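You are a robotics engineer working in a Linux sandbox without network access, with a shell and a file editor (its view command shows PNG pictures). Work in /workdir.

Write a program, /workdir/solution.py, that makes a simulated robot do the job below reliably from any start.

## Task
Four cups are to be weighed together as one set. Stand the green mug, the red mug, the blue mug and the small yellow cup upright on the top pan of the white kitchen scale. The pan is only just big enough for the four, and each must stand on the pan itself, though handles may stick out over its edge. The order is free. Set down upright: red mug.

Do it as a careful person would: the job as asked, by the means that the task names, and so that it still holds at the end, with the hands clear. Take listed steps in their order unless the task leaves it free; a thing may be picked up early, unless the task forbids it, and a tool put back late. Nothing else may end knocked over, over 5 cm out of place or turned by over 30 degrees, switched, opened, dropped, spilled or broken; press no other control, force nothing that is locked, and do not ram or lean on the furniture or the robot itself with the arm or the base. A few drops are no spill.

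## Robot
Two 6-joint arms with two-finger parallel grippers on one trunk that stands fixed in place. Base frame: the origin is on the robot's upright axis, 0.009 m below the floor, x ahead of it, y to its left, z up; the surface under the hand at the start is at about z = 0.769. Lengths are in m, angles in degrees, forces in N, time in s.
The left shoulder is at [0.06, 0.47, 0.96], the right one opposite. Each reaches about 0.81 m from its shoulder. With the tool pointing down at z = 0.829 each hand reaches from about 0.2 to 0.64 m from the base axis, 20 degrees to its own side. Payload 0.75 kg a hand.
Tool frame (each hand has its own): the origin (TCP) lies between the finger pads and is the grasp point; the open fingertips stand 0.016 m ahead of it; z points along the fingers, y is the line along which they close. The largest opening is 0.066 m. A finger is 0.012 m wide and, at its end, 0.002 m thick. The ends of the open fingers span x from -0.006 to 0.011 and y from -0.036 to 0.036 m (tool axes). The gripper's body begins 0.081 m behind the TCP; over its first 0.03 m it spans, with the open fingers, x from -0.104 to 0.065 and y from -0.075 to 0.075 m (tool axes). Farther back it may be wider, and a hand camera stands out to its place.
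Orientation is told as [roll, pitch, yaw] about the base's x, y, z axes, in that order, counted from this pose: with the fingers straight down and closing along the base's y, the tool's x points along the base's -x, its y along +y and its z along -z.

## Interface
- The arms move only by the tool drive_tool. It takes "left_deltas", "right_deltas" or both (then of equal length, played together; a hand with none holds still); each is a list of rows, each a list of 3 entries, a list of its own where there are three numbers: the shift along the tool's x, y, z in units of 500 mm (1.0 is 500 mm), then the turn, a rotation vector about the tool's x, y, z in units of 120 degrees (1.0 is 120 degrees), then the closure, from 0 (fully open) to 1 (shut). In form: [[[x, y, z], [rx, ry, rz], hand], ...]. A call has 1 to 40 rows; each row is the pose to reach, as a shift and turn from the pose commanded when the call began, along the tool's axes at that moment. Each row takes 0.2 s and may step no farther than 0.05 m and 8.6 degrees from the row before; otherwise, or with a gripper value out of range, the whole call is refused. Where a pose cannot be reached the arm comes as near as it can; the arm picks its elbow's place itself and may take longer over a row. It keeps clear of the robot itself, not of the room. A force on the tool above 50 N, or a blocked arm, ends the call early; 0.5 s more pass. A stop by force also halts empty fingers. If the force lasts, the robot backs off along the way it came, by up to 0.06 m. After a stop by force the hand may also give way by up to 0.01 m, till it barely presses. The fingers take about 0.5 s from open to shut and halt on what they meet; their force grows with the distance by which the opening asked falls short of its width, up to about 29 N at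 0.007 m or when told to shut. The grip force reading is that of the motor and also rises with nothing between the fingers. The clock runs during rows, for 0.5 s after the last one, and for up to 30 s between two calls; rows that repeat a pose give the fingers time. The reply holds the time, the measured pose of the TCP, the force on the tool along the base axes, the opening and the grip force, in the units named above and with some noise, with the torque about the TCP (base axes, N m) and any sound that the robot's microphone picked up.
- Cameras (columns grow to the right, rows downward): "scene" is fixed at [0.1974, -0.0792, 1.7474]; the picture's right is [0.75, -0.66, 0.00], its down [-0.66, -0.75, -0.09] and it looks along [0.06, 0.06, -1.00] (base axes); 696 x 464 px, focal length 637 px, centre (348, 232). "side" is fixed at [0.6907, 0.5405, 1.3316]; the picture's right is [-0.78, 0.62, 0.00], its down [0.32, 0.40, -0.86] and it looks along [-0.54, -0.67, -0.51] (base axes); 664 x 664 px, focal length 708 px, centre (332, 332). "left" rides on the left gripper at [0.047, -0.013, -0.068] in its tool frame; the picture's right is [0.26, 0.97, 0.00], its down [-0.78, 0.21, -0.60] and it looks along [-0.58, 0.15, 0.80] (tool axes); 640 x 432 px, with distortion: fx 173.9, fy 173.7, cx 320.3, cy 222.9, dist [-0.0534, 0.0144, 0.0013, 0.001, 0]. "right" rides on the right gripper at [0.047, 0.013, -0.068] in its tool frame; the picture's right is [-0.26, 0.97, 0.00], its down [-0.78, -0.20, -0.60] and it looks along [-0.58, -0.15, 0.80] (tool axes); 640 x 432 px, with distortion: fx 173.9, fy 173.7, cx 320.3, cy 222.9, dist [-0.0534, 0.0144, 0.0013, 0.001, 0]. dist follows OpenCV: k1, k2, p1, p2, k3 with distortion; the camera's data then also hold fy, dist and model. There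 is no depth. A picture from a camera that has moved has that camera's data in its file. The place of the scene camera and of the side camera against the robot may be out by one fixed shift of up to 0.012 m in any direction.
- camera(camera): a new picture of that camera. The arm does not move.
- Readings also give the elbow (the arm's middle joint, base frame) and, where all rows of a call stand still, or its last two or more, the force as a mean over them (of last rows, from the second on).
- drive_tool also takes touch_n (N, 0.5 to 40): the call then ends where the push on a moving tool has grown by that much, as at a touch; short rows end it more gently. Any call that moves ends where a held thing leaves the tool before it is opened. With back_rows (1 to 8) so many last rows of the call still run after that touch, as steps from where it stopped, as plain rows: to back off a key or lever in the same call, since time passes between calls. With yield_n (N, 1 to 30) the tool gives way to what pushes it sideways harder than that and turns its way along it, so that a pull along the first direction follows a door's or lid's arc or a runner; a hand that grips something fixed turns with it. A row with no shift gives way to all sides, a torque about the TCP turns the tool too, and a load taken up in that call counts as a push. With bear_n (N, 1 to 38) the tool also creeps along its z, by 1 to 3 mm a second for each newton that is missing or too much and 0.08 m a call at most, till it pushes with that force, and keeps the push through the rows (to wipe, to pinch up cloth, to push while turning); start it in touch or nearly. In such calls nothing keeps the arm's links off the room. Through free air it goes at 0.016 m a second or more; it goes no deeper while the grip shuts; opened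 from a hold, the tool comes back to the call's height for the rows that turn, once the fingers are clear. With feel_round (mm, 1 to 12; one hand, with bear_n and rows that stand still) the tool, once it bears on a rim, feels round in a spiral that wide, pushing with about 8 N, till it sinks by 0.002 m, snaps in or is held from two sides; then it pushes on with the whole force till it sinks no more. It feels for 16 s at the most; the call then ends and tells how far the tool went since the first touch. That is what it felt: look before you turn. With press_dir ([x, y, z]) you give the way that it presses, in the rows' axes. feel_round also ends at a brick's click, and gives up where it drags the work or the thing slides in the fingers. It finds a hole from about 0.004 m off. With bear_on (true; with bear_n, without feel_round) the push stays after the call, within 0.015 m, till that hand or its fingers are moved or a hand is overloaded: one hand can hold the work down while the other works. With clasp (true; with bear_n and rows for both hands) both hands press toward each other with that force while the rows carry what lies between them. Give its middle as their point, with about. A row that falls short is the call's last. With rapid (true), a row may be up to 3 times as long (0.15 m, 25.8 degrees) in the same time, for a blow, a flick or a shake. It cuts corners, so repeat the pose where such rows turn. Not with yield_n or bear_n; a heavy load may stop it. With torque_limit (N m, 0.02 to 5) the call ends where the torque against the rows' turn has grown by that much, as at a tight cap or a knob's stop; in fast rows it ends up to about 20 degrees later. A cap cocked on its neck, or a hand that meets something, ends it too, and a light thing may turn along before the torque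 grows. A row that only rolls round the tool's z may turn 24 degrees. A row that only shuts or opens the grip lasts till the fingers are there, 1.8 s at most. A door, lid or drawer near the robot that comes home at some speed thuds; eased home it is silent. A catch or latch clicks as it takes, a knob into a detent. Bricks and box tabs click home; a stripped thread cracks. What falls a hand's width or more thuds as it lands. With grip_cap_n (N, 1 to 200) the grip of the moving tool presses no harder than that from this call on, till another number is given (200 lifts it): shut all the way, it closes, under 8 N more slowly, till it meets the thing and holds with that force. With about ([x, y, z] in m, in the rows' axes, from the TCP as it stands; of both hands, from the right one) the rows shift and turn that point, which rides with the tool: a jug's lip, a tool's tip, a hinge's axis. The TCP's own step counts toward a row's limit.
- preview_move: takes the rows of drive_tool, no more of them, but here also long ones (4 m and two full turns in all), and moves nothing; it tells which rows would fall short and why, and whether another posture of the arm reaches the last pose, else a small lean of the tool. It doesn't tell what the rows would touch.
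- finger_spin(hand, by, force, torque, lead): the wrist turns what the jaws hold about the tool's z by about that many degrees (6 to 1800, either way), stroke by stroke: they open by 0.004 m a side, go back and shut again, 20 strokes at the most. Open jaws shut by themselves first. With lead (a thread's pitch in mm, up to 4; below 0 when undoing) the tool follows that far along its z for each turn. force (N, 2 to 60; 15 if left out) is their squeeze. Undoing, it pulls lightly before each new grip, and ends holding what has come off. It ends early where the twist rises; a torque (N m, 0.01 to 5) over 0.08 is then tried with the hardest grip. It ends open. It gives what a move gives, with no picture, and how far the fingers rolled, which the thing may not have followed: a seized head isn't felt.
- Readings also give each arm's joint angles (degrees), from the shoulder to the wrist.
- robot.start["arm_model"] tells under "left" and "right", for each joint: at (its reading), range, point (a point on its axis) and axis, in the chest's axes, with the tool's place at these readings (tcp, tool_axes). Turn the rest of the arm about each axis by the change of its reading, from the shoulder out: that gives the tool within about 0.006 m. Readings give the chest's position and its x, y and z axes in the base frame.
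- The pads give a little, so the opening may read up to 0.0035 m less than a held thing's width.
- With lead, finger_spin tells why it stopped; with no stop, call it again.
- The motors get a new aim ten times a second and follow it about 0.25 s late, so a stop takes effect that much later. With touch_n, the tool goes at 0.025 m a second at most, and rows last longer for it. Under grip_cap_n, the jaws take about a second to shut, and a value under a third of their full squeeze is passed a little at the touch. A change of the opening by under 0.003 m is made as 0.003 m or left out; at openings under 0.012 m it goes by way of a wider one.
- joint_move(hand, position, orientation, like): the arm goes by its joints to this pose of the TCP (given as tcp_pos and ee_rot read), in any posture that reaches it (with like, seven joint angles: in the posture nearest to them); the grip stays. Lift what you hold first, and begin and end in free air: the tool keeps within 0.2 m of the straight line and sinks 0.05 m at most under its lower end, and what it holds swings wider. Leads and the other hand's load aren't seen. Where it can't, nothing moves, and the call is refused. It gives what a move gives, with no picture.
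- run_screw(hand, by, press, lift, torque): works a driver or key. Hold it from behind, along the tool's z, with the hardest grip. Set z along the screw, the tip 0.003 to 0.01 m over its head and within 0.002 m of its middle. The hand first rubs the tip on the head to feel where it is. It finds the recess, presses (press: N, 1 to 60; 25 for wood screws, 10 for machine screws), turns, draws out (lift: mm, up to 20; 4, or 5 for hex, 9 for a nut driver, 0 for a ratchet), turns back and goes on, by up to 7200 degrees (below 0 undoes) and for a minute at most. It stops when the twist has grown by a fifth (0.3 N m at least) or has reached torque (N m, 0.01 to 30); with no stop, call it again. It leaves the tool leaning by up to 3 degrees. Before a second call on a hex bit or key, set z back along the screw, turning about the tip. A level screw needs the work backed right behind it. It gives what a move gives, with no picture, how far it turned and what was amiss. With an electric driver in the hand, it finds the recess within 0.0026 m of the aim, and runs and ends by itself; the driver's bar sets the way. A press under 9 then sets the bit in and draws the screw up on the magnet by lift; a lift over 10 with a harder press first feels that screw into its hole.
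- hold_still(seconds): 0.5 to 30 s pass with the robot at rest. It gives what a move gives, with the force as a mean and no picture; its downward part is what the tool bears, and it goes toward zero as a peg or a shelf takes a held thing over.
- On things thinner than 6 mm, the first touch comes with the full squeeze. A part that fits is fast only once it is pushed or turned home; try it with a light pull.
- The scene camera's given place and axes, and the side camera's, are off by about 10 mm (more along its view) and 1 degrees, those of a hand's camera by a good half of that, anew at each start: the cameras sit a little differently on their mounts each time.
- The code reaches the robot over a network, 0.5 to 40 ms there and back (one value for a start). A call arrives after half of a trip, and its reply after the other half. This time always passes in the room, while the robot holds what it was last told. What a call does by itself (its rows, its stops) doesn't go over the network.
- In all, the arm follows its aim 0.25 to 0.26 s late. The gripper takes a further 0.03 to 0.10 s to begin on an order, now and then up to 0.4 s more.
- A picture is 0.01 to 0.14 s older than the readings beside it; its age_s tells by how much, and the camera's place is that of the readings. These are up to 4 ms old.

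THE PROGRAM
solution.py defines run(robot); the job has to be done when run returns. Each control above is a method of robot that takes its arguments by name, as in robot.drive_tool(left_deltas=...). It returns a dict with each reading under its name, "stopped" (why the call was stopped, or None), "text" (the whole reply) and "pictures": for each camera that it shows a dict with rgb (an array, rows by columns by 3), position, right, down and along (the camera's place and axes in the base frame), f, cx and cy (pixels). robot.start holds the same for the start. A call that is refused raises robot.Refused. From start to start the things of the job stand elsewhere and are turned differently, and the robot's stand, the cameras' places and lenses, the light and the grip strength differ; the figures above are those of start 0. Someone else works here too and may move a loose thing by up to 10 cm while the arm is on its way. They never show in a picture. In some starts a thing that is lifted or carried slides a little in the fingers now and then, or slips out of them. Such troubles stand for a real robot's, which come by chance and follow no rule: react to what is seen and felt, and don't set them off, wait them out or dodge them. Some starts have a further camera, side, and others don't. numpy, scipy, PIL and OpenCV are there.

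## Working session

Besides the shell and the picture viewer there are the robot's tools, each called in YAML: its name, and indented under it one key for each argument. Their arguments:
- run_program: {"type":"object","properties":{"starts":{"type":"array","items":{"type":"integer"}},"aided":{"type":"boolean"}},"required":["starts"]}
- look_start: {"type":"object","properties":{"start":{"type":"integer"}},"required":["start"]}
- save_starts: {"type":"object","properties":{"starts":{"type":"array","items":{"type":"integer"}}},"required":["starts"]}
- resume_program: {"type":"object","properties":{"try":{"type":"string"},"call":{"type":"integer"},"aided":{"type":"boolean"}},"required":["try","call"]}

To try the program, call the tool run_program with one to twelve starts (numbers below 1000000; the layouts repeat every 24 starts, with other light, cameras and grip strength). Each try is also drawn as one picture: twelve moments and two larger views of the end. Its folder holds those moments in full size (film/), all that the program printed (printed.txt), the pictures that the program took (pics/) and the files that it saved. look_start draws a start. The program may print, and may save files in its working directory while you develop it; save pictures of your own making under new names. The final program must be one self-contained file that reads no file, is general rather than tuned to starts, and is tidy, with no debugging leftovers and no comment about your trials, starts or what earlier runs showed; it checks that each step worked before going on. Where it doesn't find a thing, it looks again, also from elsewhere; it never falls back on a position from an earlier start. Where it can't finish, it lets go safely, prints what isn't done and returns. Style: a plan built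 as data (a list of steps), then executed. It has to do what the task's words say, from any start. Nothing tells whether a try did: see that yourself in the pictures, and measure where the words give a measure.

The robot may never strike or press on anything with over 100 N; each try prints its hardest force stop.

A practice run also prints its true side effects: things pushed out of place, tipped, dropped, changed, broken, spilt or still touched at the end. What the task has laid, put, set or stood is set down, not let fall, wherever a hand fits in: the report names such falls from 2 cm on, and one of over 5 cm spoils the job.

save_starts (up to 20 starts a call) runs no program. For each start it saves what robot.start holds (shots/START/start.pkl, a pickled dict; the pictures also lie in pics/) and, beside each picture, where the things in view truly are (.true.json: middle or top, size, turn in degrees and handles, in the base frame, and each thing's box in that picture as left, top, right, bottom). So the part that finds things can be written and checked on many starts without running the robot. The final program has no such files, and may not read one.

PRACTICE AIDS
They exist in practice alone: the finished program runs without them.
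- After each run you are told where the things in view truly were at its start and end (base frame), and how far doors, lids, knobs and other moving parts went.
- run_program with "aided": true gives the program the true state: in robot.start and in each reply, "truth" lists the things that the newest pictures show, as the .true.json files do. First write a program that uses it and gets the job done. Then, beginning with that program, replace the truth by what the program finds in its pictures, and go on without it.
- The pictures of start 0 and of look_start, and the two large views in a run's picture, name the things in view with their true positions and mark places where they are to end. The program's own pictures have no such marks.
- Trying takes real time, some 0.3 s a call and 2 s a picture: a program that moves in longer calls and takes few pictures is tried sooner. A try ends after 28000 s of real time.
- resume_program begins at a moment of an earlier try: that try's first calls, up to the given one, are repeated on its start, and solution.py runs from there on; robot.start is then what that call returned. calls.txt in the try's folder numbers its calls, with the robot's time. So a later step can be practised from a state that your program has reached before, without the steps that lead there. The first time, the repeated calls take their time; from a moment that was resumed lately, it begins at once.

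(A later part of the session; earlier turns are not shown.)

```bash
cd /workdir; cat src/80_plan* src/90_job*
```

```text
# ----------------------------------------------------------------------------------------------
# Planning: which cup goes to which corner of the pan, in which hand, by which grasp and way
# ----------------------------------------------------------------------------------------------

CUP_GAP = 0.003                     # between two mugs on the pan
CORNERS = [PAN_MIDDLE + (MUG.top_radius + CUP_GAP / 2) * np.array(signs) for signs in ((1, 1), (1, -1), (-1, 1), (-1, -1))]
CORNER_TOLERANCE = 0.007
GRASP_OPENING = 0.040
CARRY_LEVEL = PLATE_TOP + 0.016     # of a carried cup's foot over the table: low, so that a slip does no harm
HIGH_LEVEL = PLATE_TOP + MUG.height + 0.025
TRUNK = np.array([[-0.23, -0.61, 0.775], [0.19, 0.61, 0.845]])      # the slab that bears the shoulders
HANDLE_BOX = np.array([[0.037, -HANDLE_RADIUS, 0.018], [0.078, HANDLE_RADIUS, 0.090]])
HOPELESS = 1000.0                   # cost of what cannot be done


def hand_points(opening):
    """Points on the fingers, the camera and the front of the gripper's body."""
    fingers = [(np.interp(z, FINGER_Z, edge), side * (opening / 2 + out * np.interp(z, FINGER_Z, FINGER_THICK)), z)
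               for z in (0.016, 0.0, -0.02, -0.04, -0.06) for edge in (FINGER_X_LOW, FINGER_X_HIGH)
               for side in (-1, 1) for out in (0, 1)]
    camera = itertools.product((0.035, 0.065), (-0.03, 0, 0.03), (-0.064,))
    body = itertools.product(np.linspace(-0.104, 0.065, 6), np.linspace(-0.075, 0.075, 5), (-0.081,))
    return np.array([*fingers, *camera, *body])


def handle_points(shape):
    return (HANDLE + [HANDLE_RADIUS, 0, 0])[2:-2] if shape.is_mug else np.zeros((1, 3))


def cup_points(shape):
    rings = [shape.radius_at(z) * spokes(around(20)) + z * UP for z in np.array([0, 0.5, 1]) * shape.height]
    return np.vstack([*rings, handle_points(shape)])


def spread_out(poses, points):
    """The points in each of a stack of poses."""
    return np.einsum("...ij,nj->...ni", poses[..., :3, :3], points, optimize=True) + poses[..., None, :3, 3]


def box_gap(box, points):
    out = np.maximum(box[0] - points, points - box[1])
    return np.linalg.norm(np.maximum(out, 0), axis=-1) + np.minimum(out.max(-1), 0)


@dataclass
class Obstacle:
    shape: CupShape
    pose: np.ndarray
    has_handle: bool

    def gap(self, points):
        own = apply(inverse(self.pose), points)
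        over = own[..., 2] - self.shape.height
        beside = np.hypot(own[..., 0], own[..., 1]) - self.shape.radius_at(np.minimum(own[..., 2], self.shape.height))
        gap = np.hypot(np.maximum(over, 0), np.maximum(beside, 0)) + np.minimum(np.maximum(over, beside), 0)
        return np.minimum(gap, box_gap(HANDLE_BOX, own)) if self.has_handle else gap


def standing(world, cups):
    return [Obstacle(CUPS[cup], world.pose(cup), CUPS[cup].is_mug) for cup in cups]


def clearance(points, obstacles):
    """Least distance of each set of points from the obstacles and from the robot's own trunk."""
    return np.min([box_gap(TRUNK, points).min(-1)] + [obstacle.gap(points).min(-1) for obstacle in obstacles], 0)


def gap_cost(gap, wanted=0.018):
    return (np.maximum(wanted - gap, 0) / 0.008) ** 2 + HOPELESS * (gap < 0.001)


def reach_cost(room):
    return (np.maximum(14 * DEG - room, 0) / (8 * DEG)) ** 2 + HOPELESS * (room < 0)


def corner_pose(world, corner, yaw=0.0):
    """Pose of a cup in a corner of the pan; yaw counts from the direction away from the pan's middle."""
    x, y = CORNERS[corner] - PAN_MIDDLE
    return world.pose("scale") @ flat_frame(*CORNERS[corner], PLATE_TOP, np.arctan2(y, x) + yaw)


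def corners_taken(world):
    """The cups that stand where they should, with their corners."""
    taken = {}
    for cup, corner in itertools.product(CUPS, range(len(CORNERS))):
        if cup in world.found and not world.holds(cup):
            if np.linalg.norm((world.pose(cup) - corner_pose(world, corner))[:3, 3]) < CORNER_TOLERANCE:
                taken[cup] = corner
    return taken


def rim_grasp(shape, azimuth, side, lean):
    """Tool pose in a cup's frame that pinches the wall under the rim, the pads flat on it."""
    outward = spokes(np.array(azimuth))
    z = -(np.cos(shape.taper) * UP + np.sin(shape.taper) * outward)
    y = side * (np.cos(shape.taper) * outward - np.sin(shape.taper) * UP)
    level = shape.height - shape.grip_depth
    return frame(np.array([np.cross(y, z), y, z]).T @ rot_y(-lean),
                 (shape.radius_at(level) - shape.wall / 2) * outward + level * UP)


@dataclass
class Transfer:
    """How one cup gets to its corner."""
    cup: str
    corner: int
    hand: str
    grasp: np.ndarray       # the tool's pose in the cup's frame
    yaw: float              # of the cup in its corner
    source: np.ndarray      # the cup's pose when this was planned
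    cost: float


def best_transfers(world, cup, corners, taken):
    """For each of the free corners, listed in the order in which they get filled, the cheapest transfer there."""
    shape, source = CUPS[cup], world.pose(cup)
    choices = np.array(list(itertools.product(around(24), (-1, 1), np.arange(-20, 41, 10) * DEG)))
    grasps = np.array([rim_grasp(shape, *choice) for choice in choices])
    yaws = np.arange(-90, 91, 15) * DEG if shape.is_mug else around(24)
    fingers = hand_points(GRASP_OPENING)
    later = {corner: Obstacle(MUG, corner_pose(world, corner), False) for corner in corners}
    others = standing(world, [other for other in CUPS if other != cup])
    around_source = others + [mug for mug in later.values() if len(corners) > 1 and mug.gap(source[:3, 3]) > 0.04]
    pick_cost = ((choices[:, 2] - 5 * DEG) / (25 * DEG)) ** 2
    pick_cost += gap_cost(clearance(spread_out(source @ grasps, fingers), around_source))
    if shape.is_mug:
        pick_cost += gap_cost(box_gap(HANDLE_BOX, spread_out(grasps, hand_points(0.01))).min(-1), 0.014)
    transfers = {}
    for rank, corner in enumerate(corners):
        targets = np.array([corner_pose(world, corner, yaw) for yaw in yaws])
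        tools = targets[:, None] @ grasps
        cost = pick_cost + gap_cost(clearance(spread_out(tools, fingers),
                                              standing(world, taken) + [later[earlier] for earlier in corners[:rank]]))
        if shape.is_mug:
            neighbours = standing(world, taken) + [mug for other, mug in later.items() if other != corner]
            handle_gap = clearance(spread_out(targets, handle_points(shape)), neighbours) - HANDLE_RADIUS
            cost += (gap_cost(handle_gap) + (yaws / (50 * DEG)) ** 2)[:, None]
        options = []
        for hand in HANDS:
            ends = [[joints_for(hand, raised(poses, dz)) for dz in (0, 0.07)] for poses in (source @ grasps, tools)]
            total = cost + sum(reach_cost(np.minimum(joint_room(low), joint_room(high))) for low, high in ends)
            total += ((ends[0][0] - ends[1][0])[..., 5] / (150 * DEG)) ** 2
            i, j = np.unravel_index(np.argmin(total), total.shape)
            options.append(Transfer(cup, corner, hand, grasps[j], yaws[i], source, total[i, j]))
        transfers[corner] = min(options, key=lambda option: option.cost)
    return transfers


def crowding(world, transfers):
    """Cost of an order of transfers: how long their straight ways are and how near they pass other cups."""
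    places, cost = {cup: world.pose(cup)[:2, 3] for cup in CUPS}, 0.0
    for transfer in transfers:
        start, end = places.pop(transfer.cup), corner_pose(world, transfer.corner)[:2, 3]
        gaps = np.linalg.norm(np.linspace(start, end, 15)[:, None] - list(places.values()), axis=2) - 2 * MUG.top_radius
        cost += 4 * np.linalg.norm(end - start) + 60 * max(0, -gaps.min()) + HOPELESS * (gaps[-1].min() < -0.015)
        places[transfer.cup] = end
    return cost


def choose_transfers(world):
    """The cheapest set of transfers that fills the free corners, those far from the robot first."""
    taken = corners_taken(world)
    cups = [cup for cup in CUPS if cup not in taken]
    corners = sorted(set(range(len(CORNERS))) - set(taken.values()),
                     key=lambda corner: -np.linalg.norm(corner_pose(world, corner)[:2, 3]))
    options = {cup: best_transfers(world, cup, corners, taken) for cup in cups}
    sets = [[options[cup][corner] for cup, corner in zip(order, corners)] for order in itertools.permutations(cups)]
    return min(sets, key=lambda transfers: sum(transfer.cost for transfer in transfers) + crowding(world, transfers))


def find_way(world, goal):
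    """Level poses of the held cup that lead to the goal, and whether they keep clear of everything."""
    cup, hand = world.hold.cup, world.hold.hand
    start = world.pose(cup)
    tool = inverse(start) @ world.tool(hand)
    points = np.vstack([cup_points(CUPS[cup]), apply(tool, hand_points(0.005))])
    obstacles = standing(world, [other for other in CUPS if other != cup])
    a, b, s = start[:3, 3], goal[:3, 3], np.linspace(0, 1, 31)[:, None]
    lead_outs = [a + (b - a) / 3, *(a + 0.09 * spokes(around(8)))]
    lead_ins = [b + (a - b) / 3, *(b + 0.08 * spokes(around(12))), *(b + 0.16 * spokes(around(12)))]
    curves = np.array([(1 - s) ** 3 * a + 3 * s * (1 - s) * ((1 - s) * first + s * second) + s ** 3 * b
                       for first in lead_outs for second in lead_ins])
    curves[..., 2] = b[2]
    length = np.linalg.norm(np.diff(curves, axis=1), axis=2).sum(1)
    from_ends = np.minimum(*(np.linalg.norm((curves - end)[..., :2], axis=2) for end in (a, b)))
    beyond = np.linalg.norm(curves[..., :2], axis=2).max(1) - max(np.linalg.norm(a[:2]), np.linalg.norm(b[:2]))
    shortest, ways = wrap(yaw_of(goal) - yaw_of(start)), []
    for turn, (begin, end) in itertools.product((shortest, shortest - 2 * np.pi * np.sign(shortest)),
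                                                ((0, 0.85), (0, 0.4), (0.4, 0.85))):
        yaws = yaw_of(start) + turn * np.clip((s[:, 0] - begin) / (end - begin), 0, 1)
        poses = np.tile(np.array([flat_frame(0, 0, 0, yaw) for yaw in yaws]), (len(curves), 1, 1, 1))
        poses[..., :3, 3] = curves
        joints = joints_for(hand, poses @ tool)
        room = joint_room(joints).min(1) + 5 * DEG
        fit = np.flatnonzero((room > 0) & (np.abs(np.diff(joints, axis=1)).max((1, 2)) < 60 * DEG))
        if len(fit):
            gaps = clearance(spread_out(poses[fit], points), obstacles)
            lack = np.maximum(np.minimum(0.002 + 0.5 * from_ends[fit], 0.025) - gaps, 0).max(1)
            cost = 5 * length[fit] + (lack / 0.005) ** 2 + 100 * np.maximum(beyond[fit], 0) + reach_cost(room[fit])
            best = np.argmin(cost)
            ways.append((cost[best] + 0.1 * abs(turn) / (end - begin), poses[fit[best]], lack[best] < 0.013))
    if not ways:
        raise Trouble(f"the {hand} arm cannot take the {cup} cup to its place")
    return min(ways, key=lambda way: way[0])[1:]
# ----------------------------------------------------------------------------------------------
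# The job
# ----------------------------------------------------------------------------------------------

ACTIONS = ("approach", "grip", "lift", "carry", "set_down", "release", "check")
MOST_PLANS = 12
CLEAR_LEVEL = 0.175         # of the grasp point over the table, where a hand is clear of all cups
STAND_OFF = 0.03            # how far from its corner a carried cup halts for a look


@dataclass
class Step:
    action: str
    transfer: Transfer


def make_plan(world):
    return [Step(action, transfer) for transfer in choose_transfers(world) for action in ACTIONS]


def mismatch(a, b, height):
    """How far apart two poses put the ends of an upright of this height."""
    return np.linalg.norm(apply(a, [0 * UP, height * UP]) - apply(b, [0 * UP, height * UP]), axis=1).max()


def bearing(hand, point):
    x, y = np.asarray(point)[:2] - SHOULDER[hand][:2]
    return np.arctan2(y, x)


def facing_out(hand, azimuth, distance, height, lean=0.0):
    """Tool pose this far from the shoulder, with the fingers down and the camera looking away from it."""
    at = SHOULDER[hand] * (1, 1, 0) + distance * spokes(np.array(azimuth)) + height * UP
    return frame(rot_z(azimuth) @ FINGERS_DOWN @ rot_y(-lean), at)


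class Job:
    def __init__(self, robot):
        self.robot, self.world = robot, World(robot.start)
        self.arms = {hand: Arm(robot, self.world, hand) for hand in HANDS}
        self.aligned = set()        # hands whose camera has seen the scale
        self.confirmed, self.missing = set(), set()     # by the latest picture
        view = View("scene", robot.start["pictures"]["scene"])
        score, place = find_slab(self.world, view, "scale")
        camera = view.told_pose
        looked_at = camera[:3, 3] + camera[:3, 2] * (TABLE_HEIGHT - camera[2, 3]) / camera[2, 2]
        self.first_guess = np.array(place[:2] if score > SURE_FIND["scale"] else looked_at[:2])

    # Looking

    @property
    def middle(self):
        return self.world["scale"][:2] if "scale" in self.world.found else self.first_guess

    def look(self, camera):
        picture = self.robot.camera(camera=camera)["pictures"][camera]
        view = View(camera, picture, self.arms[camera].opening if camera in HANDS else FULL_OPENING)
        if camera in HANDS:
            self.world.arm_moved(camera, joints_for(camera, view.told_pose @ inverse(self.world.told_mount[camera])))
        self.confirmed, self.missing = take_in(self.world, view)
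        if camera in HANDS and "scale" in self.confirmed:
            self.aligned.add(camera)
        return self.confirmed

    def look_over(self, hand, point, turn=0.0):
        """Holds a hand's camera high over the table with this point in view, and looks."""
        arm = self.arms[hand]
        distance = np.clip(np.linalg.norm(point - SHOULDER[hand][:2]) - 0.08, 0.27, 0.48)
        pose = facing_out(hand, bearing(hand, point), distance, self.world["table"][0] + 0.23, -12 * DEG)
        self.make_room_for(hand)
        arm.set_opening(FULL_OPENING)
        arm.swing(arm.readings_for(pose @ frame(rot_z(turn))))
        return self.look(hand)

    def survey(self):
        """Makes sure of the scale and of every cup: from the scene camera, else from the hands' cameras."""
        for hand in HANDS:
            self.park(hand)
        unseen = {"scale", *CUPS} - self.look("scene")
        ahead = unit(self.middle)
        sweep = [self.middle + along * ahead + across * ahead[::-1] * (-1, 1)
                 for along, across in ((-0.12, 0), (-0.15, 0.2), (-0.15, -0.2), (0.05, 0.25), (0.05, -0.25), (0.1, 0))]
        last_seen = [self.world[name][:2].copy() for name in sorted(unseen & self.world.found)]
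        for point, turn in [(p, t) for p in last_seen for t in (0, 70 * DEG)] + [(p, 0) for p in sweep]:
            if unseen:
                hand = min(HANDS, key=lambda hand: np.linalg.norm(point - SHOULDER[hand][:2]))
                unseen -= self.look_over(hand, point, turn)
        if unseen:
            raise Trouble("cannot see: " + ", ".join(sorted(unseen)))

    # Keeping the hands out of the way

    def rise(self, hand):
        """Lifts an empty hand straight up until it is clear of the cups."""
        arm = self.arms[hand]
        lack = self.world["table"][0] + CLEAR_LEVEL - arm.pose[2, 3]
        if lack > 0.01:
            arm.move(raised(arm.pose, lack), CAREFUL, free=False)
        arm.regain_aim()

    def park(self, hand):
        arm, outward = self.arms[hand], np.sign(SHOULDER[hand][1])
        azimuth = outward * np.clip(outward * bearing(hand, self.middle) + 80 * DEG, 0, 100 * DEG)
        joints = joints_for(hand, facing_out(hand, azimuth, 0.27, 1.1))
        if np.abs(joints - arm.joints).max() > 8 * DEG:
            self.rise(hand)
            arm.swing(joints)

    def make_room_for(self, hand):
        self.park(HANDS[1 - HANDS.index(hand)])

    # Taking a cup

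    def grasp_pose(self, transfer):
        """Where the tool has to be to grip the cup, which must still stand as the plan took it to."""
        pose, shape = self.world.pose(transfer.cup), CUPS[transfer.cup]
        turned = shape.is_mug and abs(wrap(yaw_of(pose) - yaw_of(transfer.source))) > 15 * DEG
        if turned or np.linalg.norm((pose - transfer.source)[:2, 3]) > 0.025:
            raise Trouble(f"the {transfer.cup} cup has been moved")
        return frame(transfer.source[:3, :3], pose[:3, 3]) @ transfer.grasp

    def see_cup(self, transfer):
        if transfer.cup not in self.look(transfer.hand):
            raise Trouble(f"the {transfer.hand} hand does not see the {transfer.cup} cup")

    def bring_hand(self, transfer, height, tolerance, pace):
        """Steers the open hand by its camera to this height over the grasp."""
        arm = self.arms[transfer.hand]
        for _ in range(4):
            arm.move(raised(self.grasp_pose(transfer), height), pace)
            self.see_cup(transfer)
            off = mismatch(arm.pose, raised(self.grasp_pose(transfer), height), 0.016)
            if off < tolerance:
                return
        if off > 0.006:
            raise Trouble(f"the {transfer.hand} hand does not settle at the {transfer.cup} cup")

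    def approach(self, transfer):
        hand, arm = transfer.hand, self.arms[transfer.hand]
        self.make_room_for(hand)
        if hand not in self.aligned and "scale" not in self.look_over(hand, self.middle):
            raise Trouble(f"the {hand} hand does not see the scale")
        pose = self.grasp_pose(transfer)
        arm.swing(arm.readings_for(raised(pose, self.world["table"][0] + CLEAR_LEVEL - pose[2, 3])))
        self.look(hand)
        arm.set_opening(GRASP_OPENING)
        self.bring_hand(transfer, CUPS[transfer.cup].grip_depth + FINGER_Z[-1] + 0.015, 0.005, CAREFUL)

    def grip(self, transfer):
        arm = self.arms[transfer.hand]
        self.bring_hand(transfer, 0.0, 0.002, CAREFUL)
        arm.set_opening(0.0)
        if arm.opening > CUPS[transfer.cup].wall + 0.008:
            raise Trouble(f"the fingers did not shut on the wall of the {transfer.cup} cup")
        self.world.take_hold(transfer.cup, transfer.hand)
        self.check_hold()

    # Holding a cup

    def check_hold(self):
        """Looks at the cup in the hand; its wall has to be between the fingers."""
        cup, hand = self.world.hold.cup, self.world.hold.hand
        seen = cup in self.look(hand) or cup in self.look(hand)
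        x, y, z = (inverse(self.world.pose(cup)) @ self.world.tool(hand))[:3, 3]
        if not seen or z > CUPS[cup].height + FINGER_Z[-1] or abs(np.hypot(x, y) - CUPS[cup].radius_at(z)) > 0.012:
            self.world.let_go(0.015)
            raise Trouble(f"the {cup} cup is no longer in the hand")

    def tool_for(self, cup_poses):
        hold = self.world.hold
        return cup_poses @ inverse(self.world.pose(hold.cup)) @ self.world.tool(hold.hand)

    def level_pose(self, level):
        """The held cup's pose, set upright with its foot this far over the table."""
        pose = self.world.pose(self.world.hold.cup)
        return flat_frame(*pose[:2, 3], self.world["table"][0] + level, yaw_of(pose))

    def spot(self, transfer):
        """The cup's pose in its corner, shifted as far as its neighbours need."""
        pose = corner_pose(self.world, transfer.corner, transfer.yaw)
        for other in 3 * [cup for cup in CUPS if cup != transfer.cup]:
            away = (pose - self.world.pose(other))[:2, 3]
            height = min(CUPS[other].height, CUPS[transfer.cup].height)
            needed = CUPS[other].radius_at(height) + CUPS[transfer.cup].radius_at(height) + 0.8 * CUP_GAP
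            pose[:2, 3] += unit(away) * max(0, needed - np.linalg.norm(away))
        if np.linalg.norm((pose - corner_pose(self.world, transfer.corner))[:2, 3]) > 1.5 * CORNER_TOLERANCE:
            raise Trouble(f"the place for the {transfer.cup} cup is not free")
        return pose

    def bring_cup(self, transfer, height, tolerance):
        """Steers the held cup by the hand's camera to this height over its spot."""
        cup = transfer.cup
        for _ in range(5):
            self.arms[transfer.hand].move(self.tool_for(raised(self.spot(transfer), height)), GENTLE)
            self.check_hold()
            off = mismatch(self.world.pose(cup), raised(self.spot(transfer), height), CUPS[cup].height)
            if off < tolerance:
                return
        if off > CORNER_TOLERANCE:
            raise Trouble(f"the {cup} cup does not settle over its place")

    def lift_to(self, level):
        self.arms[self.world.hold.hand].move(self.tool_for(self.level_pose(level)), CAREFUL)
        self.check_hold()

    def lift(self, transfer):
        self.lift_to(CARRY_LEVEL)

    def travel(self, goal):
        """Carries the held cup toward a goal on the table or the pan; low, unless other cups bar the way.
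        Gives the level that it went at."""
        table, arm = self.world["table"][0], self.arms[self.world.hold.hand]
        for level in (CARRY_LEVEL, HIGH_LEVEL):
            way, clear = find_way(self.world, raised(goal, table + level - goal[2, 3]))
            if clear:
                break
        if abs(self.world.pose(self.world.hold.cup)[2, 3] - table - level) > 0.006:
            self.lift_to(level)
        way = way[np.linalg.norm((way - goal)[:, :2, 3], axis=1) >= STAND_OFF]
        if len(way) > 1:
            tools = self.tool_for(way)
            rows = np.cumsum([0] + [rows_needed(a, b, CAREFUL) for a, b in zip(tools, tools[1:])])
            marks = np.interp(rows[-1] * eased(2 + int(1.3 * rows[-1])), rows, range(len(rows)))
            arm.follow([blend(tools[int(mark)], tools[int(np.ceil(mark))], mark % 1) for mark in marks])
            self.check_hold()
        return level

    def carry(self, transfer):
        self.look("scene")
        for _ in range(3):
            goal = self.spot(transfer)
            level = self.travel(goal)
            if mismatch(goal, self.spot(transfer), 0) < 0.012:
                break
        for height in np.arange(level - PLATE_TOP, 0.012, -0.03):
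            self.bring_cup(transfer, height, 0.003)

    def touch_down(self, ground):
        """Lowers the held cup until its foot bears on ground of this height."""
        cup, arm = self.world.hold.cup, self.arms[self.world.hold.hand]
        for attempt in range(4):
            pose = self.world.pose(cup)
            foot = pose[2, 3] - CUPS[cup].base_radius * np.sin(tilt_of(pose)) - self.world["table"][0] - ground
            if attempt and foot < 0.0012:
                return
            arm.move(raised(arm.pose, -max(foot, 0) - 0.002), GENTLE, free=False)
            self.check_hold()

    def set_down(self, transfer):
        self.bring_cup(transfer, 0.005, 0.0016)
        self.touch_down(PLATE_TOP)

    def open_hand(self):
        hand = self.world.hold.hand
        self.arms[hand].set_opening(GRASP_OPENING)
        self.world.let_go(0.002)
        self.look(hand)

    def release(self, transfer):
        self.open_hand()
        self.rise(transfer.hand)
        self.look(transfer.hand)

    def check(self, transfer):
        self.survey()
        if corners_taken(self.world).get(transfer.cup) != transfer.corner:
            raise Trouble(f"the {transfer.cup} cup does not stand in its corner")

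    # After trouble

    def stand_down(self, source):
        """Sets a cup that is still held back down and takes both hands away."""
        if self.world.hold:
            self.check_hold()
            self.travel(source)
            self.arms[self.world.hold.hand].move(self.tool_for(raised(source, 0.008)), GENTLE)
            self.check_hold()
            self.touch_down(source[2, 3] - self.world["table"][0])
            self.open_hand()
        for hand, arm in self.arms.items():
            if arm.closure > 0.5:
                arm.set_opening(GRASP_OPENING)
            self.rise(hand)


def run(robot):
    job, source = Job(robot), None
    for _ in range(MOST_PLANS):
        try:
            job.stand_down(source)
            job.survey()
            plan = make_plan(job.world)
            if not plan:
                print("All four cups stand on the pan.")
                return
            for step in plan:
                source = step.transfer.source
                getattr(job, step.action)(step.transfer)
        except (Trouble, robot.Refused) as trouble:
            print("Planning anew:", trouble)
    print("Not done")
```

```bash
cd /workdir; cat dev/hook.py dev/build.sh dev/ld.py dev/viz.py dev/mm.py; ls runs; ls runs/007_start0 | head -20
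```

```text
# ---- development hook ----
import pickle as _pk, time as _tm, sys as _sys
_LOG=open('trace.txt','w',buffering=1); _N=[0]; _SNAP=[]
def _p(*a): print(*a,file=_LOG)
np.set_printoptions(linewidth=200,precision=1,suppress=True)
def _draw(view,dbg,sc=1.5):
    im=cv2.resize((255*(view.rgb[:,:,::-1]/255)**.8).astype(np.uint8),None,fx=sc,fy=sc,interpolation=cv2.INTER_CUBIC)
    for name,kind,px,n,off,q in dbg:
        for p,o,qq in zip(px,off,q):
            c=(0,0,255) if qq<=.25 else (0,255,255) if abs(o)>1.6 else (255,0,255) if kind!='grid' else (255,255,255)
            cv2.circle(im,tuple(int(v) for v in np.round(((p+.5)*sc-.5)*16)),16,c,-1,cv2.LINE_AA,4)
    return im
_take=take_in
def take_in(world,view):
    _N[0]+=1; pre=_pk.dumps({k:v for k,v in world.__dict__.items() if k not in('debug','hold')}); hold=world.hold and (world.hold.cup,world.hold.hand,world.hold.pose)
    t0=world.tool(view.camera) if view.camera in HANDS else None
    r=_take(world,view)
    _pk.dump(dict(world=pre,hold=hold,camera=view.camera,opening=view.opening,pic=_LAST['pic'],truth=_LAST['truth']),open(f'v{_N[0]:03d}.pkl','wb'))
    world.debug=[]; m=world.match(view,world.found,0*world.spread,3,True); sup=''
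    if m:
        on=(m[2]>.25)&(np.abs(m[0])<1.6); sup=' '.join(f'{k[0].upper() if k in HANDS else k[0]}{(m[4]==k).sum()}:{on[m[4]==k].mean():.1f}' for k in sorted(set(m[4].tolist())))
    cv2.imwrite(f'v{_N[0]:03d}.jpg',_draw(view,world.debug))
    txt=f"  v{_N[0]} {view.camera[0]} [{sup}] miss={''.join(k[0] for k in r[1])}"
    if t0 is not None: txt+=f" dT={1e3*(world.tool(view.camera)-t0)[:3,3]}"
    if world.hold:
        c=world.pose(world.hold.cup); txt+=f" held={world['held']*[1e3,1e3,1e3,57,57,57]} tilt={tilt_of(c)/DEG:.1f} sc={1e3*(inverse(world.pose('scale'))@c)[:3,3]-[0,18,21]}"
        tr=_LAST['truth']
        if tr:
            sc=[t for t in tr if t['name']=='kitchen scale pan']; cs=[t for t in tr if 'mug' in t['name'] or t['name']=='weighing cup']
            if sc and cs:
                def ax(t):
                    a=np.radians(t['yaw']); return np.array(t['centre'][:2])-(0.018*np.array([np.cos(a),np.sin(a)]) if 'mug' in t['name'] else 0)
                rel=[(rot_z(-np.radians(sc[0]['yaw']))[:2,:2]@(ax(t)-sc[0]['top'][:2]),t) for t in cs]; me=(inverse(world.pose('scale'))@c)[:2,3]-[0,.018]
                p,t=min(rel,key=lambda r:np.linalg.norm(r[0]-me)); txt+=f" true={1e3*np.append(p,t['foot_top_z'][0]-sc[0]['top'][2])} {t['tilt']}"
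    _p(txt); return r
_LAST={}
_fj=Arm.follow_joints
def _fj2(self,path,free=True):
    q0=self.joints.copy(); g=np.array(path)[-1]
    try: _fj(self,path,free)
    finally: _p(f"  mv {self.hand[0]} n{len(path)} dq={(g-q0)/DEG} miss={np.round((self.joints-g)/DEG,2).tolist()} {1e3*(tool_pose(self.hand,self.joints)-tool_pose(self.hand,g))[:3,3]} op={self.opening} t={self.reply['t']}")
Arm.follow_joints=_fj2
def _wrap(n):
    f=getattr(Job,n)
    def g(self,*a):
        _p(n,*( [a[0].cup,a[0].corner,a[0].hand,round(a[0].cost,1)] if a and isinstance(a[0],Transfer) else []))
        try: return f(self,*a)
        except Trouble as e: _p('TROUBLE',e); raise
    setattr(Job,n,g)
for _n in (*ACTIONS,'survey','stand_down'): _wrap(_n)
class _R:
    def __init__(s,r): s.r=r; s.start=r.start; s.Refused=r.Refused
    def camera(s,camera):
        r=s.r.camera(camera=camera); _LAST.update(pic=r['pictures'][camera],truth=r.get('truth')); return r
    def __getattr__(s,n):
        def f(**k):
            r=getattr(s.r,n)(**k)
            extra=[x for x in r if not x.startswith(('left_','right_','chest')) and x not in('t','stopped','text','pictures','truth')]
            if r.get('stopped') or extra: _p('  REPLY',r.get('stopped'),[(x,r[x]) for x in extra])
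            return r
        return f
_run=run
def run(robot):
    _run(_R(robot))
#!/bin/bash
cd /workdir
if [ "$1" = final ]; then cat src/[0-9]*.py | grep -v '#DBG' > solution.py; else cat src/[0-9]*.py dev/hook.py > solution.py; fi
python3 -c "import ast;ast.parse(open('/workdir/solution.py').read())"; wc -l solution.py
import glob, pickle, json, os, sys, time
def load(upto='99',g=None):
    g={'__name__':'ld'} if g is None else g
    for f in sorted(glob.glob('/workdir/src/[0-9]*.py')):
        if os.path.basename(f)[:2]<=upto: exec(compile(open(f).read(),f,'exec'),g)
    return g
def truth(s):
    th={}
    for f in glob.glob(f'/workdir/shots/{s}/pics/*.true.json'):
        for t in json.load(open(f))['things']: th[(t['name'],tuple(t.get('centre',t.get('top'))))]=t
    return list(th.values())
def layout(tr):
    """true places from a truth list (red/green told apart by side of the scale, at the start)"""
    import numpy as np
    out={}
    for t in tr:
        n=t['name']
        if n=='kitchen scale pan':
            a=np.radians(t['yaw']); out['scale']=np.array([t['top'][0]+0.018*np.sin(a),t['top'][1]-0.018*np.cos(a),a]); out['table']=t['top'][2]-0.021
    for t in tr:
        n=t['name']
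        if n=='kitchen scale': out['scale']=np.array([*t['centre'][:2],np.radians(t['yaw'])])
    sc=out['scale']; c,s=np.cos(sc[2]),np.sin(sc[2])
    out['mat']=np.array([sc[0]+.135*c-.01*s,sc[1]+.135*s+.01*c,sc[2]])
    for t in tr:
        n=t['name']
        if n=='weighing cup': out['yellow']=np.array([*t['centre'][:2],0.])
        if 'mug' in n:
            a=np.radians(t['yaw']); p=np.array(t['centre'][:2])-0.018*np.array([np.cos(a),np.sin(a)])
            k='blue' if n!='mug' else 'green' if (p-sc[:2])@[-s,c]>0 else 'red'
            out[k]=np.array([*p,a])
    return out
import cv2, numpy as np
def draw(view,dbg,sc=2,gamma=0.7):
    im=cv2.resize((255*(view.rgb[:,:,::-1]/255)**gamma).astype(np.uint8),None,fx=sc,fy=sc,interpolation=cv2.INTER_CUBIC)
    for name,kind,px,n,off,q in dbg:
        for p,nn,o,qq in zip(px,n,off,q):
            c=(0,0,255) if qq<=.25 else (0,255,255) if abs(o)>1.2 else (255,0,255) if kind!='grid' else (255,255,255)
            cv2.circle(im,tuple(np.round(((p+.5)*sc-.5)*16).astype(int)),16,c,-1,cv2.LINE_AA,4)
    return im
import sys, cv2, numpy as np
# usage: mm.py out cols scale files...
out,cols,sc=sys.argv[1],int(sys.argv[2]),float(sys.argv[3])
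ims=[]
for f in sys.argv[4:]:
    im=cv2.imread(f); im=cv2.resize(im,(int(640*sc),int(432*sc)),interpolation=cv2.INTER_AREA if sc<1 else cv2.INTER_CUBIC)
    cv2.putText(im,'/'.join(f.split('/')[-3:])[-34:].replace('pics/','').replace('.png',''),(3,14),0,0.45,(0,255,255),1); ims.append(im)
while len(ims)%cols: ims.append(ims[0]*0)
cv2.imwrite(out,np.vstack([np.hstack(ims[i:i+cols]) for i in range(0,len(ims),cols)]))
003_start0
004_start0
004_start2
005_start14
006_start12
006_start17
006_start4
007_start0
calls.txt
film
film.png
pics
printed.txt
solution.py
trace.txt
v001.jpg
v001.pkl
v002.jpg
v002.pkl
v003.jpg
v003.pkl
v004.jpg
v004.pkl
v005.jpg
v005.pkl
v006.jpg
v006.pkl
v007.jpg
```

```bash
cd /workdir; grep -v REPLY runs/007_start0/trace.txt | grep -v '^  mv' | cut -c1-230 | head -150
```

```text
stand_down
survey
  v1 s [b171:0.6 g177:0.6 m491:0.9 r177:0.9 s250:1.0 y90:0.9] miss=
approach red 1 right 0.1
  v2 r [b82:1.0 m231:0.8 r114:1.0 R80:0.5 s165:1.0 y64:1.0] miss= dT=[  0.2  14.5 -18.3]
  v3 r [b164:0.8 g185:1.0 m237:0.9 r143:0.9 R80:0.4 s127:1.0 y63:1.0] miss= dT=[6.8 5.8 6.3]
  v4 r [b90:0.8 m174:0.9 r127:0.0 s60:1.0] miss=r dT=[-0.1  1.2  1.3]
TROUBLE the right hand does not see the red cup
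stand_down
survey
  v5 s [b171:0.7 g177:0.6 m508:0.9 r178:1.0 s250:1.0 y90:0.9] miss=
approach red 1 right 0.4
  v6 r [b31:1.0 m77:0.4 r153:0.8 s105:1.0] miss=m dT=[ 4.8  5.5 -2.8]
  v7 r [m58:0.3 r138:0.8 s109:1.0] miss=m dT=[0.8 0.5 2.8]
grip red 1 right 0.4
  v8 r [m56:0.2 r126:0.9 s103:1.0] miss=m dT=[0.5 0.4 1.7]
  v9 r [m58:0.2 r126:1.0 s107:1.0] miss=m dT=[0.3 0.2 0.3]
  v10 r [r93:0.6] miss= dT=[-0.4 -0.6  0.3] held=[ 2.8 -2.3 -2.3  4.3 -8.1  3.9] tilt=8.9 sc=[-155.1 -306.   -16. ] true=[-168.7 -314.   -21. ] 0
lift red 1 right 0.4
  v11 r [r95:0.5] miss= dT=[-0. -0.  0.] held=[ 3.5 -2.5 -2.9  3.6 -5.9  6.1] tilt=2.7 sc=[-161.1 -308.5   15.5] true=[-166.6 -313.2    3. ] 9
carry red 1 right 0.4
  v12 s [b171:0.6 g177:0.6 m508:0.8 r173:0.5 s250:1.0 y90:0.9] miss= held=[ 3.7 -2.4 -2.8  3.5 -3.5  6.5] tilt=7.1 sc=[-173.9 -315.7   12.6] true=[-167.6 -313.1    3. ] 9
TROUBLE the right arm stopped: stopped in row 11 (right hand): the held thing left the tool; the commanded pose is now the measured one
stand_down
  v13 r [b50:1.0 m36:0.9 r95:0.1] miss=r dT=[4.  2.9 8.5] held=[ 3.9 -2.4 -2.7  3.7 -3.1  6.9] tilt=1.8 sc=[ -98.9 -227.2   25.7] true=[-161.6 -243.9  -21. ] 0
  v14 r [b50:1.0 m36:0.9 r95:0.1] miss=r dT=[ 0.1 -0.1  0.1] held=[ 3.9 -2.4 -2.7  3.7 -3.1  6.9] tilt=1.8 sc=[ -98.8 -227.2   25.8] true=[-161.6 -243.9  -21. ] 0
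TROUBLE the red cup is no longer in the hand
stand_down
survey
  v15 s [b171:0.7 g177:0.6 m502:0.9 r176:0.9 s250:1.0 y90:0.9] miss=
approach red 1 right 0.5
  v16 r [b64:0.8 m129:0.7 r151:0.7 s120:1.0] miss= dT=[ 1.7  1.  -1.6]
  v17 r [b34:0.6 m87:0.6 r135:0.7 s125:1.0] miss= dT=[-0.1 -0.3  1.4]
grip red 1 right 0.5
  v18 r [b32:0.8 m54:0.4 r124:0.7 s71:1.0] miss=m dT=[ 0.3 -0.7  0.8]
  v19 r [b32:0.8 m53:0.3 r124:0.7 s71:0.9] miss=m dT=[-0.2  0.1 -0.1]
  v20 r [r95:0.7] miss= dT=[-0.3 -1.1  0.1] held=[ 4.8 -1.2 -0.8  4.   0.8  8.6] tilt=1.0 sc=[-168.7 -255.7  -17.4] true=[-167.4 -254.6  -21. ] 1
lift red 1 right 0.5
  v21 r [r95:0.6] miss= dT=[-0.2 -0.2 -0.2] held=[ 5.  -1.3 -0.6  3.7  0.7  8.9] tilt=0.9 sc=[-171.3 -256.2   13.9] true=[-169.4 -254.4    9. ] 1
carry red 1 right 0.5
  v22 s [b171:0.7 g177:0.6 m502:0.9 r175:0.2 s250:1.0 y90:0.9] miss=r held=[ 5.  -1.3 -0.6  3.7  0.7  8.8] tilt=0.9 sc=[-171.3 -256.3   13.8] true=[-169.4 -254.4    9. ] 1
TROUBLE the right arm stopped: stopped in row 14 (right hand): the held thing left the tool; the commanded pose is now the measured one
stand_down
  v23 r [b106:0.7 m59:0.0 r94:0.0 s23:0.3] miss=smr dT=[-1.4  2.7  2.6] held=[ 5.  -1.3 -0.5  3.8  0.8  8.8] tilt=1.4 sc=[ -49.5 -147.2   21.7] true=[-104.9 -166.5  -22. ] 4
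  v24 r [b107:0.7 m63:0.1 r94:0.0 s23:0.2] miss=smr dT=[ 0.2  0.1 -0.1] held=[ 5.  -1.3 -0.5  3.8  0.8  8.8] tilt=1.6 sc=[ -49.3 -146.9   21.7] true=[-104.9 -166.5  -22. ] 4
TROUBLE the red cup is no longer in the hand
stand_down
survey
  v25 s [b171:0.6 g177:0.6 m464:0.9 r147:0.7 s250:1.0 y90:1.0] miss=
approach red 1 right 0.5
  v26 r [m160:0.7 r54:1.0 s40:1.0] miss= dT=[  9.6 -18.3  -0.2]
  v27 r [m41:0.7 r116:0.5 s50:1.0] miss= dT=[ 0.1 -0.7  1.8]
grip red 1 right 0.5
  v28 r [b4:1.0 m4:0.5 r79:0.6 s27:1.0] miss= dT=[-0.2 -0.9  2.5]
  v29 r [m2:1.0 r82:0.6 s23:1.0] miss= dT=[-0.   0.1  0.8]
  v30 r [m66:0.2 r55:0.9 s16:1.0] miss=m dT=[-1.   0.2  0.2] held=[ 2.2 -2.4 -0.8 -5.  -1.9 -6.8] tilt=3.2 sc=[-110.2 -161.4  -15.8] true=[-113.1 -160.1  -21. ] 3
lift red 1 right 0.5
  v31 r [m65:0.1 r103:0.7 s11:1.0] miss=m dT=[-0.3  0.5  0. ] held=[ 1.6 -2.6 -1.9 -3.6 -2.6 -7.4] tilt=1.3 sc=[-111.9 -161.8   16.7] true=[-111.1 -159.3   11. ] 1
carry red 1 right 0.5
  v32 s [b171:0.6 g177:0.5 m472:0.8 r159:0.3 s250:1.0 y90:0.9] miss=r held=[ 1.6 -2.6 -1.9 -3.6 -2.6 -7.4] tilt=1.3 sc=[-112.  -161.9   16.7] true=[-110.8 -160.3   11. ] 1
  v33 r [m111:0.9 r119:0.6 s39:1.0] miss= dT=[-2.4 10.2 -4.7] held=[ 1.4 -2.5 -1.5 -2.5 -2.4 -6.9] tilt=0.7 sc=[ 12.1 -53.8  13.1] true=[ 11.7 -52.6   9. ] 2
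  v34 r [m154:0.9 r120:0.7 s42:1.0] miss= dT=[-0.9  0.5  0.7] held=[ 1.4 -2.5 -1.2 -2.4 -2.2 -6.7] tilt=0.5 sc=[ 40.6 -39.   16.5] true=[ 41.7 -37.7  13. ] 2
set_down red 1 right 0.5
  v35 r [m135:0.9 r120:0.7 s42:1.0] miss= dT=[ 0.1 -0.4  0.5] held=[ 1.4 -2.5 -1.  -2.3 -2.2 -6.5] tilt=0.8 sc=[ 39.9 -41.7   4.1] true=[ 40.4 -40.6   1. ] 2
  v36 r [m150:0.9 r120:0.6 s42:1.0] miss= dT=[-0.   0.  -0.2] held=[ 1.3 -2.5 -1.1 -2.2 -2.2 -6.5] tilt=0.2 sc=[ 40.4 -41.5   5.1] true=[ 40.5 -39.6   3. ] 1
  v37 r [m146:0.9 r120:0.6 s43:1.0] miss= dT=[ 0.1  0.2 -0.4] held=[ 1.3 -2.5 -1.  -2.  -2.1 -6.5] tilt=0.4 sc=[ 43.  -39.8   1.1] true=[ 42.5 -38.    0. ] 1
release red 1 right 0.5
  v38 r [m164:0.8 r127:0.5 s43:1.0] miss= dT=[ 0.6 -0.9 -0.1]
  v39 r [m254:0.9 r147:0.7 s68:1.0] miss= dT=[-0.  -0.1 -0.7]
check red 1 right 0.5
survey
  v40 s [b171:0.7 g177:0.6 m476:0.9 r176:1.0 s218:1.0 y90:0.9] miss=
approach yellow 0 left 0.4
  v41 l [g88:1.0 L80:0.9 m158:0.9 r177:1.0 s147:1.0 y27:1.0] miss= dT=[7.3 6.6 7.7]
  v42 l [b176:1.0 L80:0.7 m105:0.7 r184:1.0 s206:1.0 y118:1.0] miss= dT=[-2.   5.  -3.2]
  v43 l [b82:1.0 m19:0.6 r120:1.0 s75:1.0 y107:1.0] miss= dT=[ 1.   3.1 -0.4]
  v44 l [b84:1.0 m18:0.7 r112:1.0 s64:1.0 y105:1.0] miss= dT=[ 0.1  0.3 -0.1]
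grip yellow 0 left 0.4
  v45 l [b82:0.6 m12:0.2 r60:1.0 s27:1.0 y93:1.0] miss= dT=[0.5 1.2 0.5]
  v46 l [m16:0.2 r94:0.7 s47:1.0 y71:1.0] miss=m dT=[-0.  -0.3  0.3] held=[ 0.3 -1.5 -0.4 -1.6  0.2  0.1] tilt=1.4 sc=[-161.2   25.6  -20.1] true=[-162.3   26.2  -21. ] 2
lift yellow 0 left 0.4
  v47 l [m27:0.4 r124:0.9 s71:1.0 y73:1.0] miss=m dT=[-0.6 -0.9 -0.3] held=[ 0.4 -1.4  0.3  0.7 -1.3 -1.9] tilt=3.6 sc=[-165.    26.2    9.5] true=[-163.3   26.3    9. ] 2
carry yellow 0 left 0.4
  v48 s [b171:0.7 g177:0.5 m471:0.9 r177:1.0 s218:1.0 y90:0.3] miss=y held=[ 0.4 -1.3  0.3  0.7 -1.3 -1.8] tilt=3.6 sc=[-165.3   26.1    9.7] true=[-163.2   27.3    7. ] 3
  v49 l [m38:0.4 r148:1.0 s69:1.0 y72:1.0] miss=m dT=[ 0.6 -0.  -1.3] held=[ 0.4 -1.4  0.2 -0.2 -1.8 -1.5] tilt=1.2 sc=[-162.5   26.    15.7] true=[-163.3   26.3   15. ] 1
  v50 l [b59:1.0 m134:0.6 s98:1.0 y73:1.0] miss= dT=[-1.5 -2.9  1.6] held=[ 0.6 -1.5  0.6 -0.5 -3.9 -2.5] tilt=2.2 sc=[ 9.5 52.9 14.6] true=[ 9.8 54.4 13. ] 2
  v51 l [b53:0.9 m123:0.4 s82:1.0 y72:1.0] miss= dT=[-0.2 -0.5  0.2] held=[ 0.5 -1.6  0.7 -0.5 -4.3 -2.5] tilt=0.5 sc=[41.3 39.9 14.7] true=[42.7 40.4 14. ] 1
set_down yellow 0 left 0.4
  v52 l [b45:0.9 m121:0.5 s79:1.0 y72:1.0] miss= dT=[-0.   0.5  0.1] held=[ 0.5 -1.6  0.7 -0.5 -4.3 -2.5] tilt=0.3 sc=[42.  40.8  4.3] true=[42.8 41.4  4. ] 0
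  v53 l [b45:0.9 m106:0.5 s79:1.0 y72:1.0] miss= dT=[-0.  -0.1  0.2] held=[ 0.5 -1.7  0.6 -0.6 -4.4 -2.5] tilt=0.3 sc=[42.1 40.4  0.7] true=[43.8 41.3  0. ] 1
release yellow 0 left 0.4
  v54 l [b14:1.0 m93:0.4 r82:0.7 s63:1.0 y93:1.0] miss=m dT=[-0.3  0.2 -0.1]
  v55 l [b127:0.9 m227:0.5 r108:1.0 s104:1.0 y116:1.0] miss=m dT=[ 1.9  0.9 -0.7]
check yellow 0 left 0.4
survey
  v56 s [b171:0.7 g177:0.5 m488:0.9 r176:1.0 s193:1.0 y113:0.9] miss=
approach blue 3 right 0.1
  v57 r [b117:0.6 g150:1.0 m141:0.7 r100:1.0 s76:1.0] miss= dT=[-10.7  -3.7  -2.8]
  v58 r [b113:0.6 g158:1.0 m82:0.9 r54:1.0 s74:1.0] miss= dT=[0.3 0.8 0. ]
grip blue 3 right 0.1
  v59 r [b110:0.5 g138:1.0 m27:1.0 r34:1.0 s36:1.0] miss= dT=[-0.1  0.4 -0.5]
  v60 r [b57:0.5 m27:1.0 r21:1.0 s24:1.0] miss= dT=[ 0.4 -0.7  0.7] held=[ 1.3 -0.3 -1.   0.4 -0.2  3.2] tilt=0.6 sc=[-154.7  -91.   -18.7] true=[-153.3  -91.1  -22. ] 1
lift blue 3 right 0.1
  v61 r [b57:0.6 m56:0.9 r17:1.0 s52:1.0] miss= dT=[ 0.3 -0.3  0.8] held=[ 1.3 -0.3 -0.9  0.5 -0.   3.1] tilt=0.6 sc=[-152.4  -88.8   18.1] true=[-151.5  -89.2   15. ] 1
carry blue 3 right 0.1
  v62 s [b171:0.4 g177:0.5 m446:0.9 r176:1.0 s194:0.9 y112:0.9] miss=b held=[ 1.3 -0.3 -0.9  0.6 -0.   3.1] tilt=0.6 sc=[-152.4  -88.8   17.9] true=[-151.5  -89.2   15. ] 1
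  v63 r [b58:0.5 m76:0.9] miss= dT=[ 1.8 -0.2 -1.2] held=[ 1.2 -0.2 -0.6  0.4  0.5  3.1] tilt=0.2 sc=[-69.3 -54.8  13.2] true=[-68.4 -54.5  12. ] 1
  v64 r [b58:0.8 m84:0.9 s35:0.9] miss= dT=[ 0.3 -0.4  0.3] held=[ 1.3 -0.4 -0.5  0.4  0.2  3.1] tilt=0.1 sc=[-41.1 -41.6  16.4] true=[-40.8 -41.1  16. ] 1
set_down blue 3 right 0.1
  v65 r [b59:0.7 g9:0.9 m80:0.8 s39:0.9] miss= dT=[0.3 0.1 1.2] held=[ 1.4 -0.3 -0.6  0.3  0.4  3.3] tilt=0.5 sc=[-39.8 -40.8   8.5] true=[-39.7 -40.2   6. ] 1
  v66 r [b58:0.8 g4:0.8 m69:0.9 s39:0.9] miss= dT=[-0.1  0.2 -0.1] held=[ 1.4 -0.3 -0.5  0.3  0.4  3.3] tilt=0.2 sc=[-40.6 -41.4   5.6] true=[-40.  -40.9   4. ] 1
  v67 r [b60:0.8 g9:0.9 m83:0.9 s41:1.0] miss= dT=[-0.2  0.1  0.1] held=[ 1.4 -0.3 -0.7  0.6  0.4  3.4] tilt=0.5 sc=[-39.7 -40.6   1.5] true=[-39.9 -39.9  -1. ] 1
release blue 3 right 0.1
  v68 r [b110:0.8 m112:0.8 s66:1.0 y27:1.0] miss= dT=[ 0.5  0.2 -0.4]
  v69 r [b116:0.9 m176:0.9 r23:0.9 s126:1.0 y48:1.0] miss= dT=[-0.5 -0.9  1.4]
check blue 3 right 0.1
survey
  v70 s [b159:0.8 g177:0.6 m453:0.9 r145:1.0 s184:1.0 y115:1.0] miss=
approach green 2 left 0.2
  v71 l [b91:1.0 g146:0.9 m176:0.9 r109:1.0 s48:1.0 y108:1.0] miss= dT=[-3.9 -0.2  1.5]
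  v72 l [b74:1.0 g134:0.7 m173:0.9 r105:1.0 s50:1.0 y118:1.0] miss= dT=[-0.2  1.8  0.4]
grip green 2 left 0.2
  v73 l [b78:1.0 g125:0.6 m126:0.8 r103:0.9 s27:1.0 y118:1.0] miss= dT=[-0.2  1.1 -0.3]
  v74 l [g102:0.7 m137:1.0] miss= dT=[-0.1  0.2 -0.1] held=[ 0.   0.1 -0.5  0.8  0.2  0.1] tilt=0.8 sc=[-156.6  201.5  -20.1] true=[-155.4  202.4  -21. ] 1
lift green 2 left 0.2
  v75 l [g101:0.8 m165:1.0] miss= dT=[ 0.1 -0.9 -0.7] held=[ 0.   0.2 -0.4  1.2  0.2 -0.2] tilt=1.3 sc=[-159.1  201.5   11.2] true=[-157.5  201.6   10. ] 1
carry green 2 left 0.2
  v76 s [b157:0.8 g174:0.5 m466:0.8 r143:1.0 s186:1.0 y113:1.0] miss= held=[-0.8  0.9 -6.4 -4.1  1.8  0.7] tilt=4.8 sc=[-152.4  207.8   14. ] true=[-157.5  201.6   10. ] 1
  v77 l [b48:0.9 g105:0.7 m180:1.0 r3:0.0 s1:0.0] miss= dT=[ 0.8 -0.6 -2.7] held=[ 0.5  0.1 -1.   0.  -3.5 -0.4] tilt=6.3 sc=[-55.   61.9   7.7] true=[-57.3  66.2  -2. ] 7
  v78 l [b32:1.0 g106:0.7 m242:1.0 r7:0.0 s56:1.0] miss= dT=[ 0.1 -0.5 -0.5] held=[ 0.5 -0.1 -0.8 -0.1 -4.  -0.7] tilt=0.9 sc=[-39.6  40.9  16. ] true=[-40.2  40.8  15. ] 1
set_down green 2 left 0.2
  v79 l [b24:1.0 g107:0.7 m238:1.0 s37:0.9] miss= dT=[ 0.  0. -0.] held=[ 0.5 -0.1 -0.8 -0.1 -4.  -0.7] tilt=0.7 sc=[-43.3  43.    3.8] true=[-43.   43.1   3. ] 1
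  v80 l [b25:0.9 g107:0.7 m224:1.0 s49:0.9] miss= dT=[ 0.   0.1 -0.2] held=[ 0.4 -0.1 -0.9 -0.1 -4.2 -0.8] tilt=0.3 sc=[-41.1  41.2   4. ] true=[-42.1  42.    4. ] 1
  v81 l [b25:0.9 g107:0.7 m224:1.0 s57:0.9] miss= dT=[-0.1 -0.1  0.1] held=[ 0.5 -0.1 -0.8 -0.  -4.  -0.8] tilt=0.1 sc=[-39.6  44.1   5.9] true=[-39.9  44.8   6. ] 0
  v82 l [b23:0.9 g107:0.7 m232:1.0 s42:1.0] miss= dT=[ 0. -0.  0.] held=[ 0.5 -0.1 -0.9 -0.1 -4.2 -0.8] tilt=0.2 sc=[-42.2  41.6   4.7] true=[-43.1  42.1   4. ] 1
  v83 l [b23:0.9 g105:0.7 m224:1.0 s41:1.0] miss= dT=[-0.2  0.2  0.4] held=[ 0.5 -0.1 -0.9 -0.1 -4.2 -0.8] tilt=0.4 sc=[-42.5  40.7   0.6] true=[-43.2  41.1   0. ] 1
release green 2 left 0.2
  v84 l [b8:1.0 g121:0.8 m234:0.9 s59:0.9 y29:1.0] miss= dT=[ 0.4  0.  -0.1]
  v85 l [b72:0.8 g133:1.0 m268:0.9 s87:1.0 y51:1.0] miss= dT=[ 0.4 -1.1 -0.8]
check green 2 left 0.2
survey
  v86 s [b141:0.7 g139:0.5 m473:0.9 r144:1.0 s163:1.0 y86:1.0] miss=
stand_down
survey
  v87 s [b140:0.7 g142:0.5 m472:0.9 r145:1.0 s165:1.0 y86:1.0] miss=
```

```bash
cd /workdir; R=runs/007_start0; python3 dev/mm.py /tmp/m.png 2 1.2 $R/v009.jpg $R/v010.jpg $R/v011.jpg $R/v020.jpg
```

```text
(no output)
```

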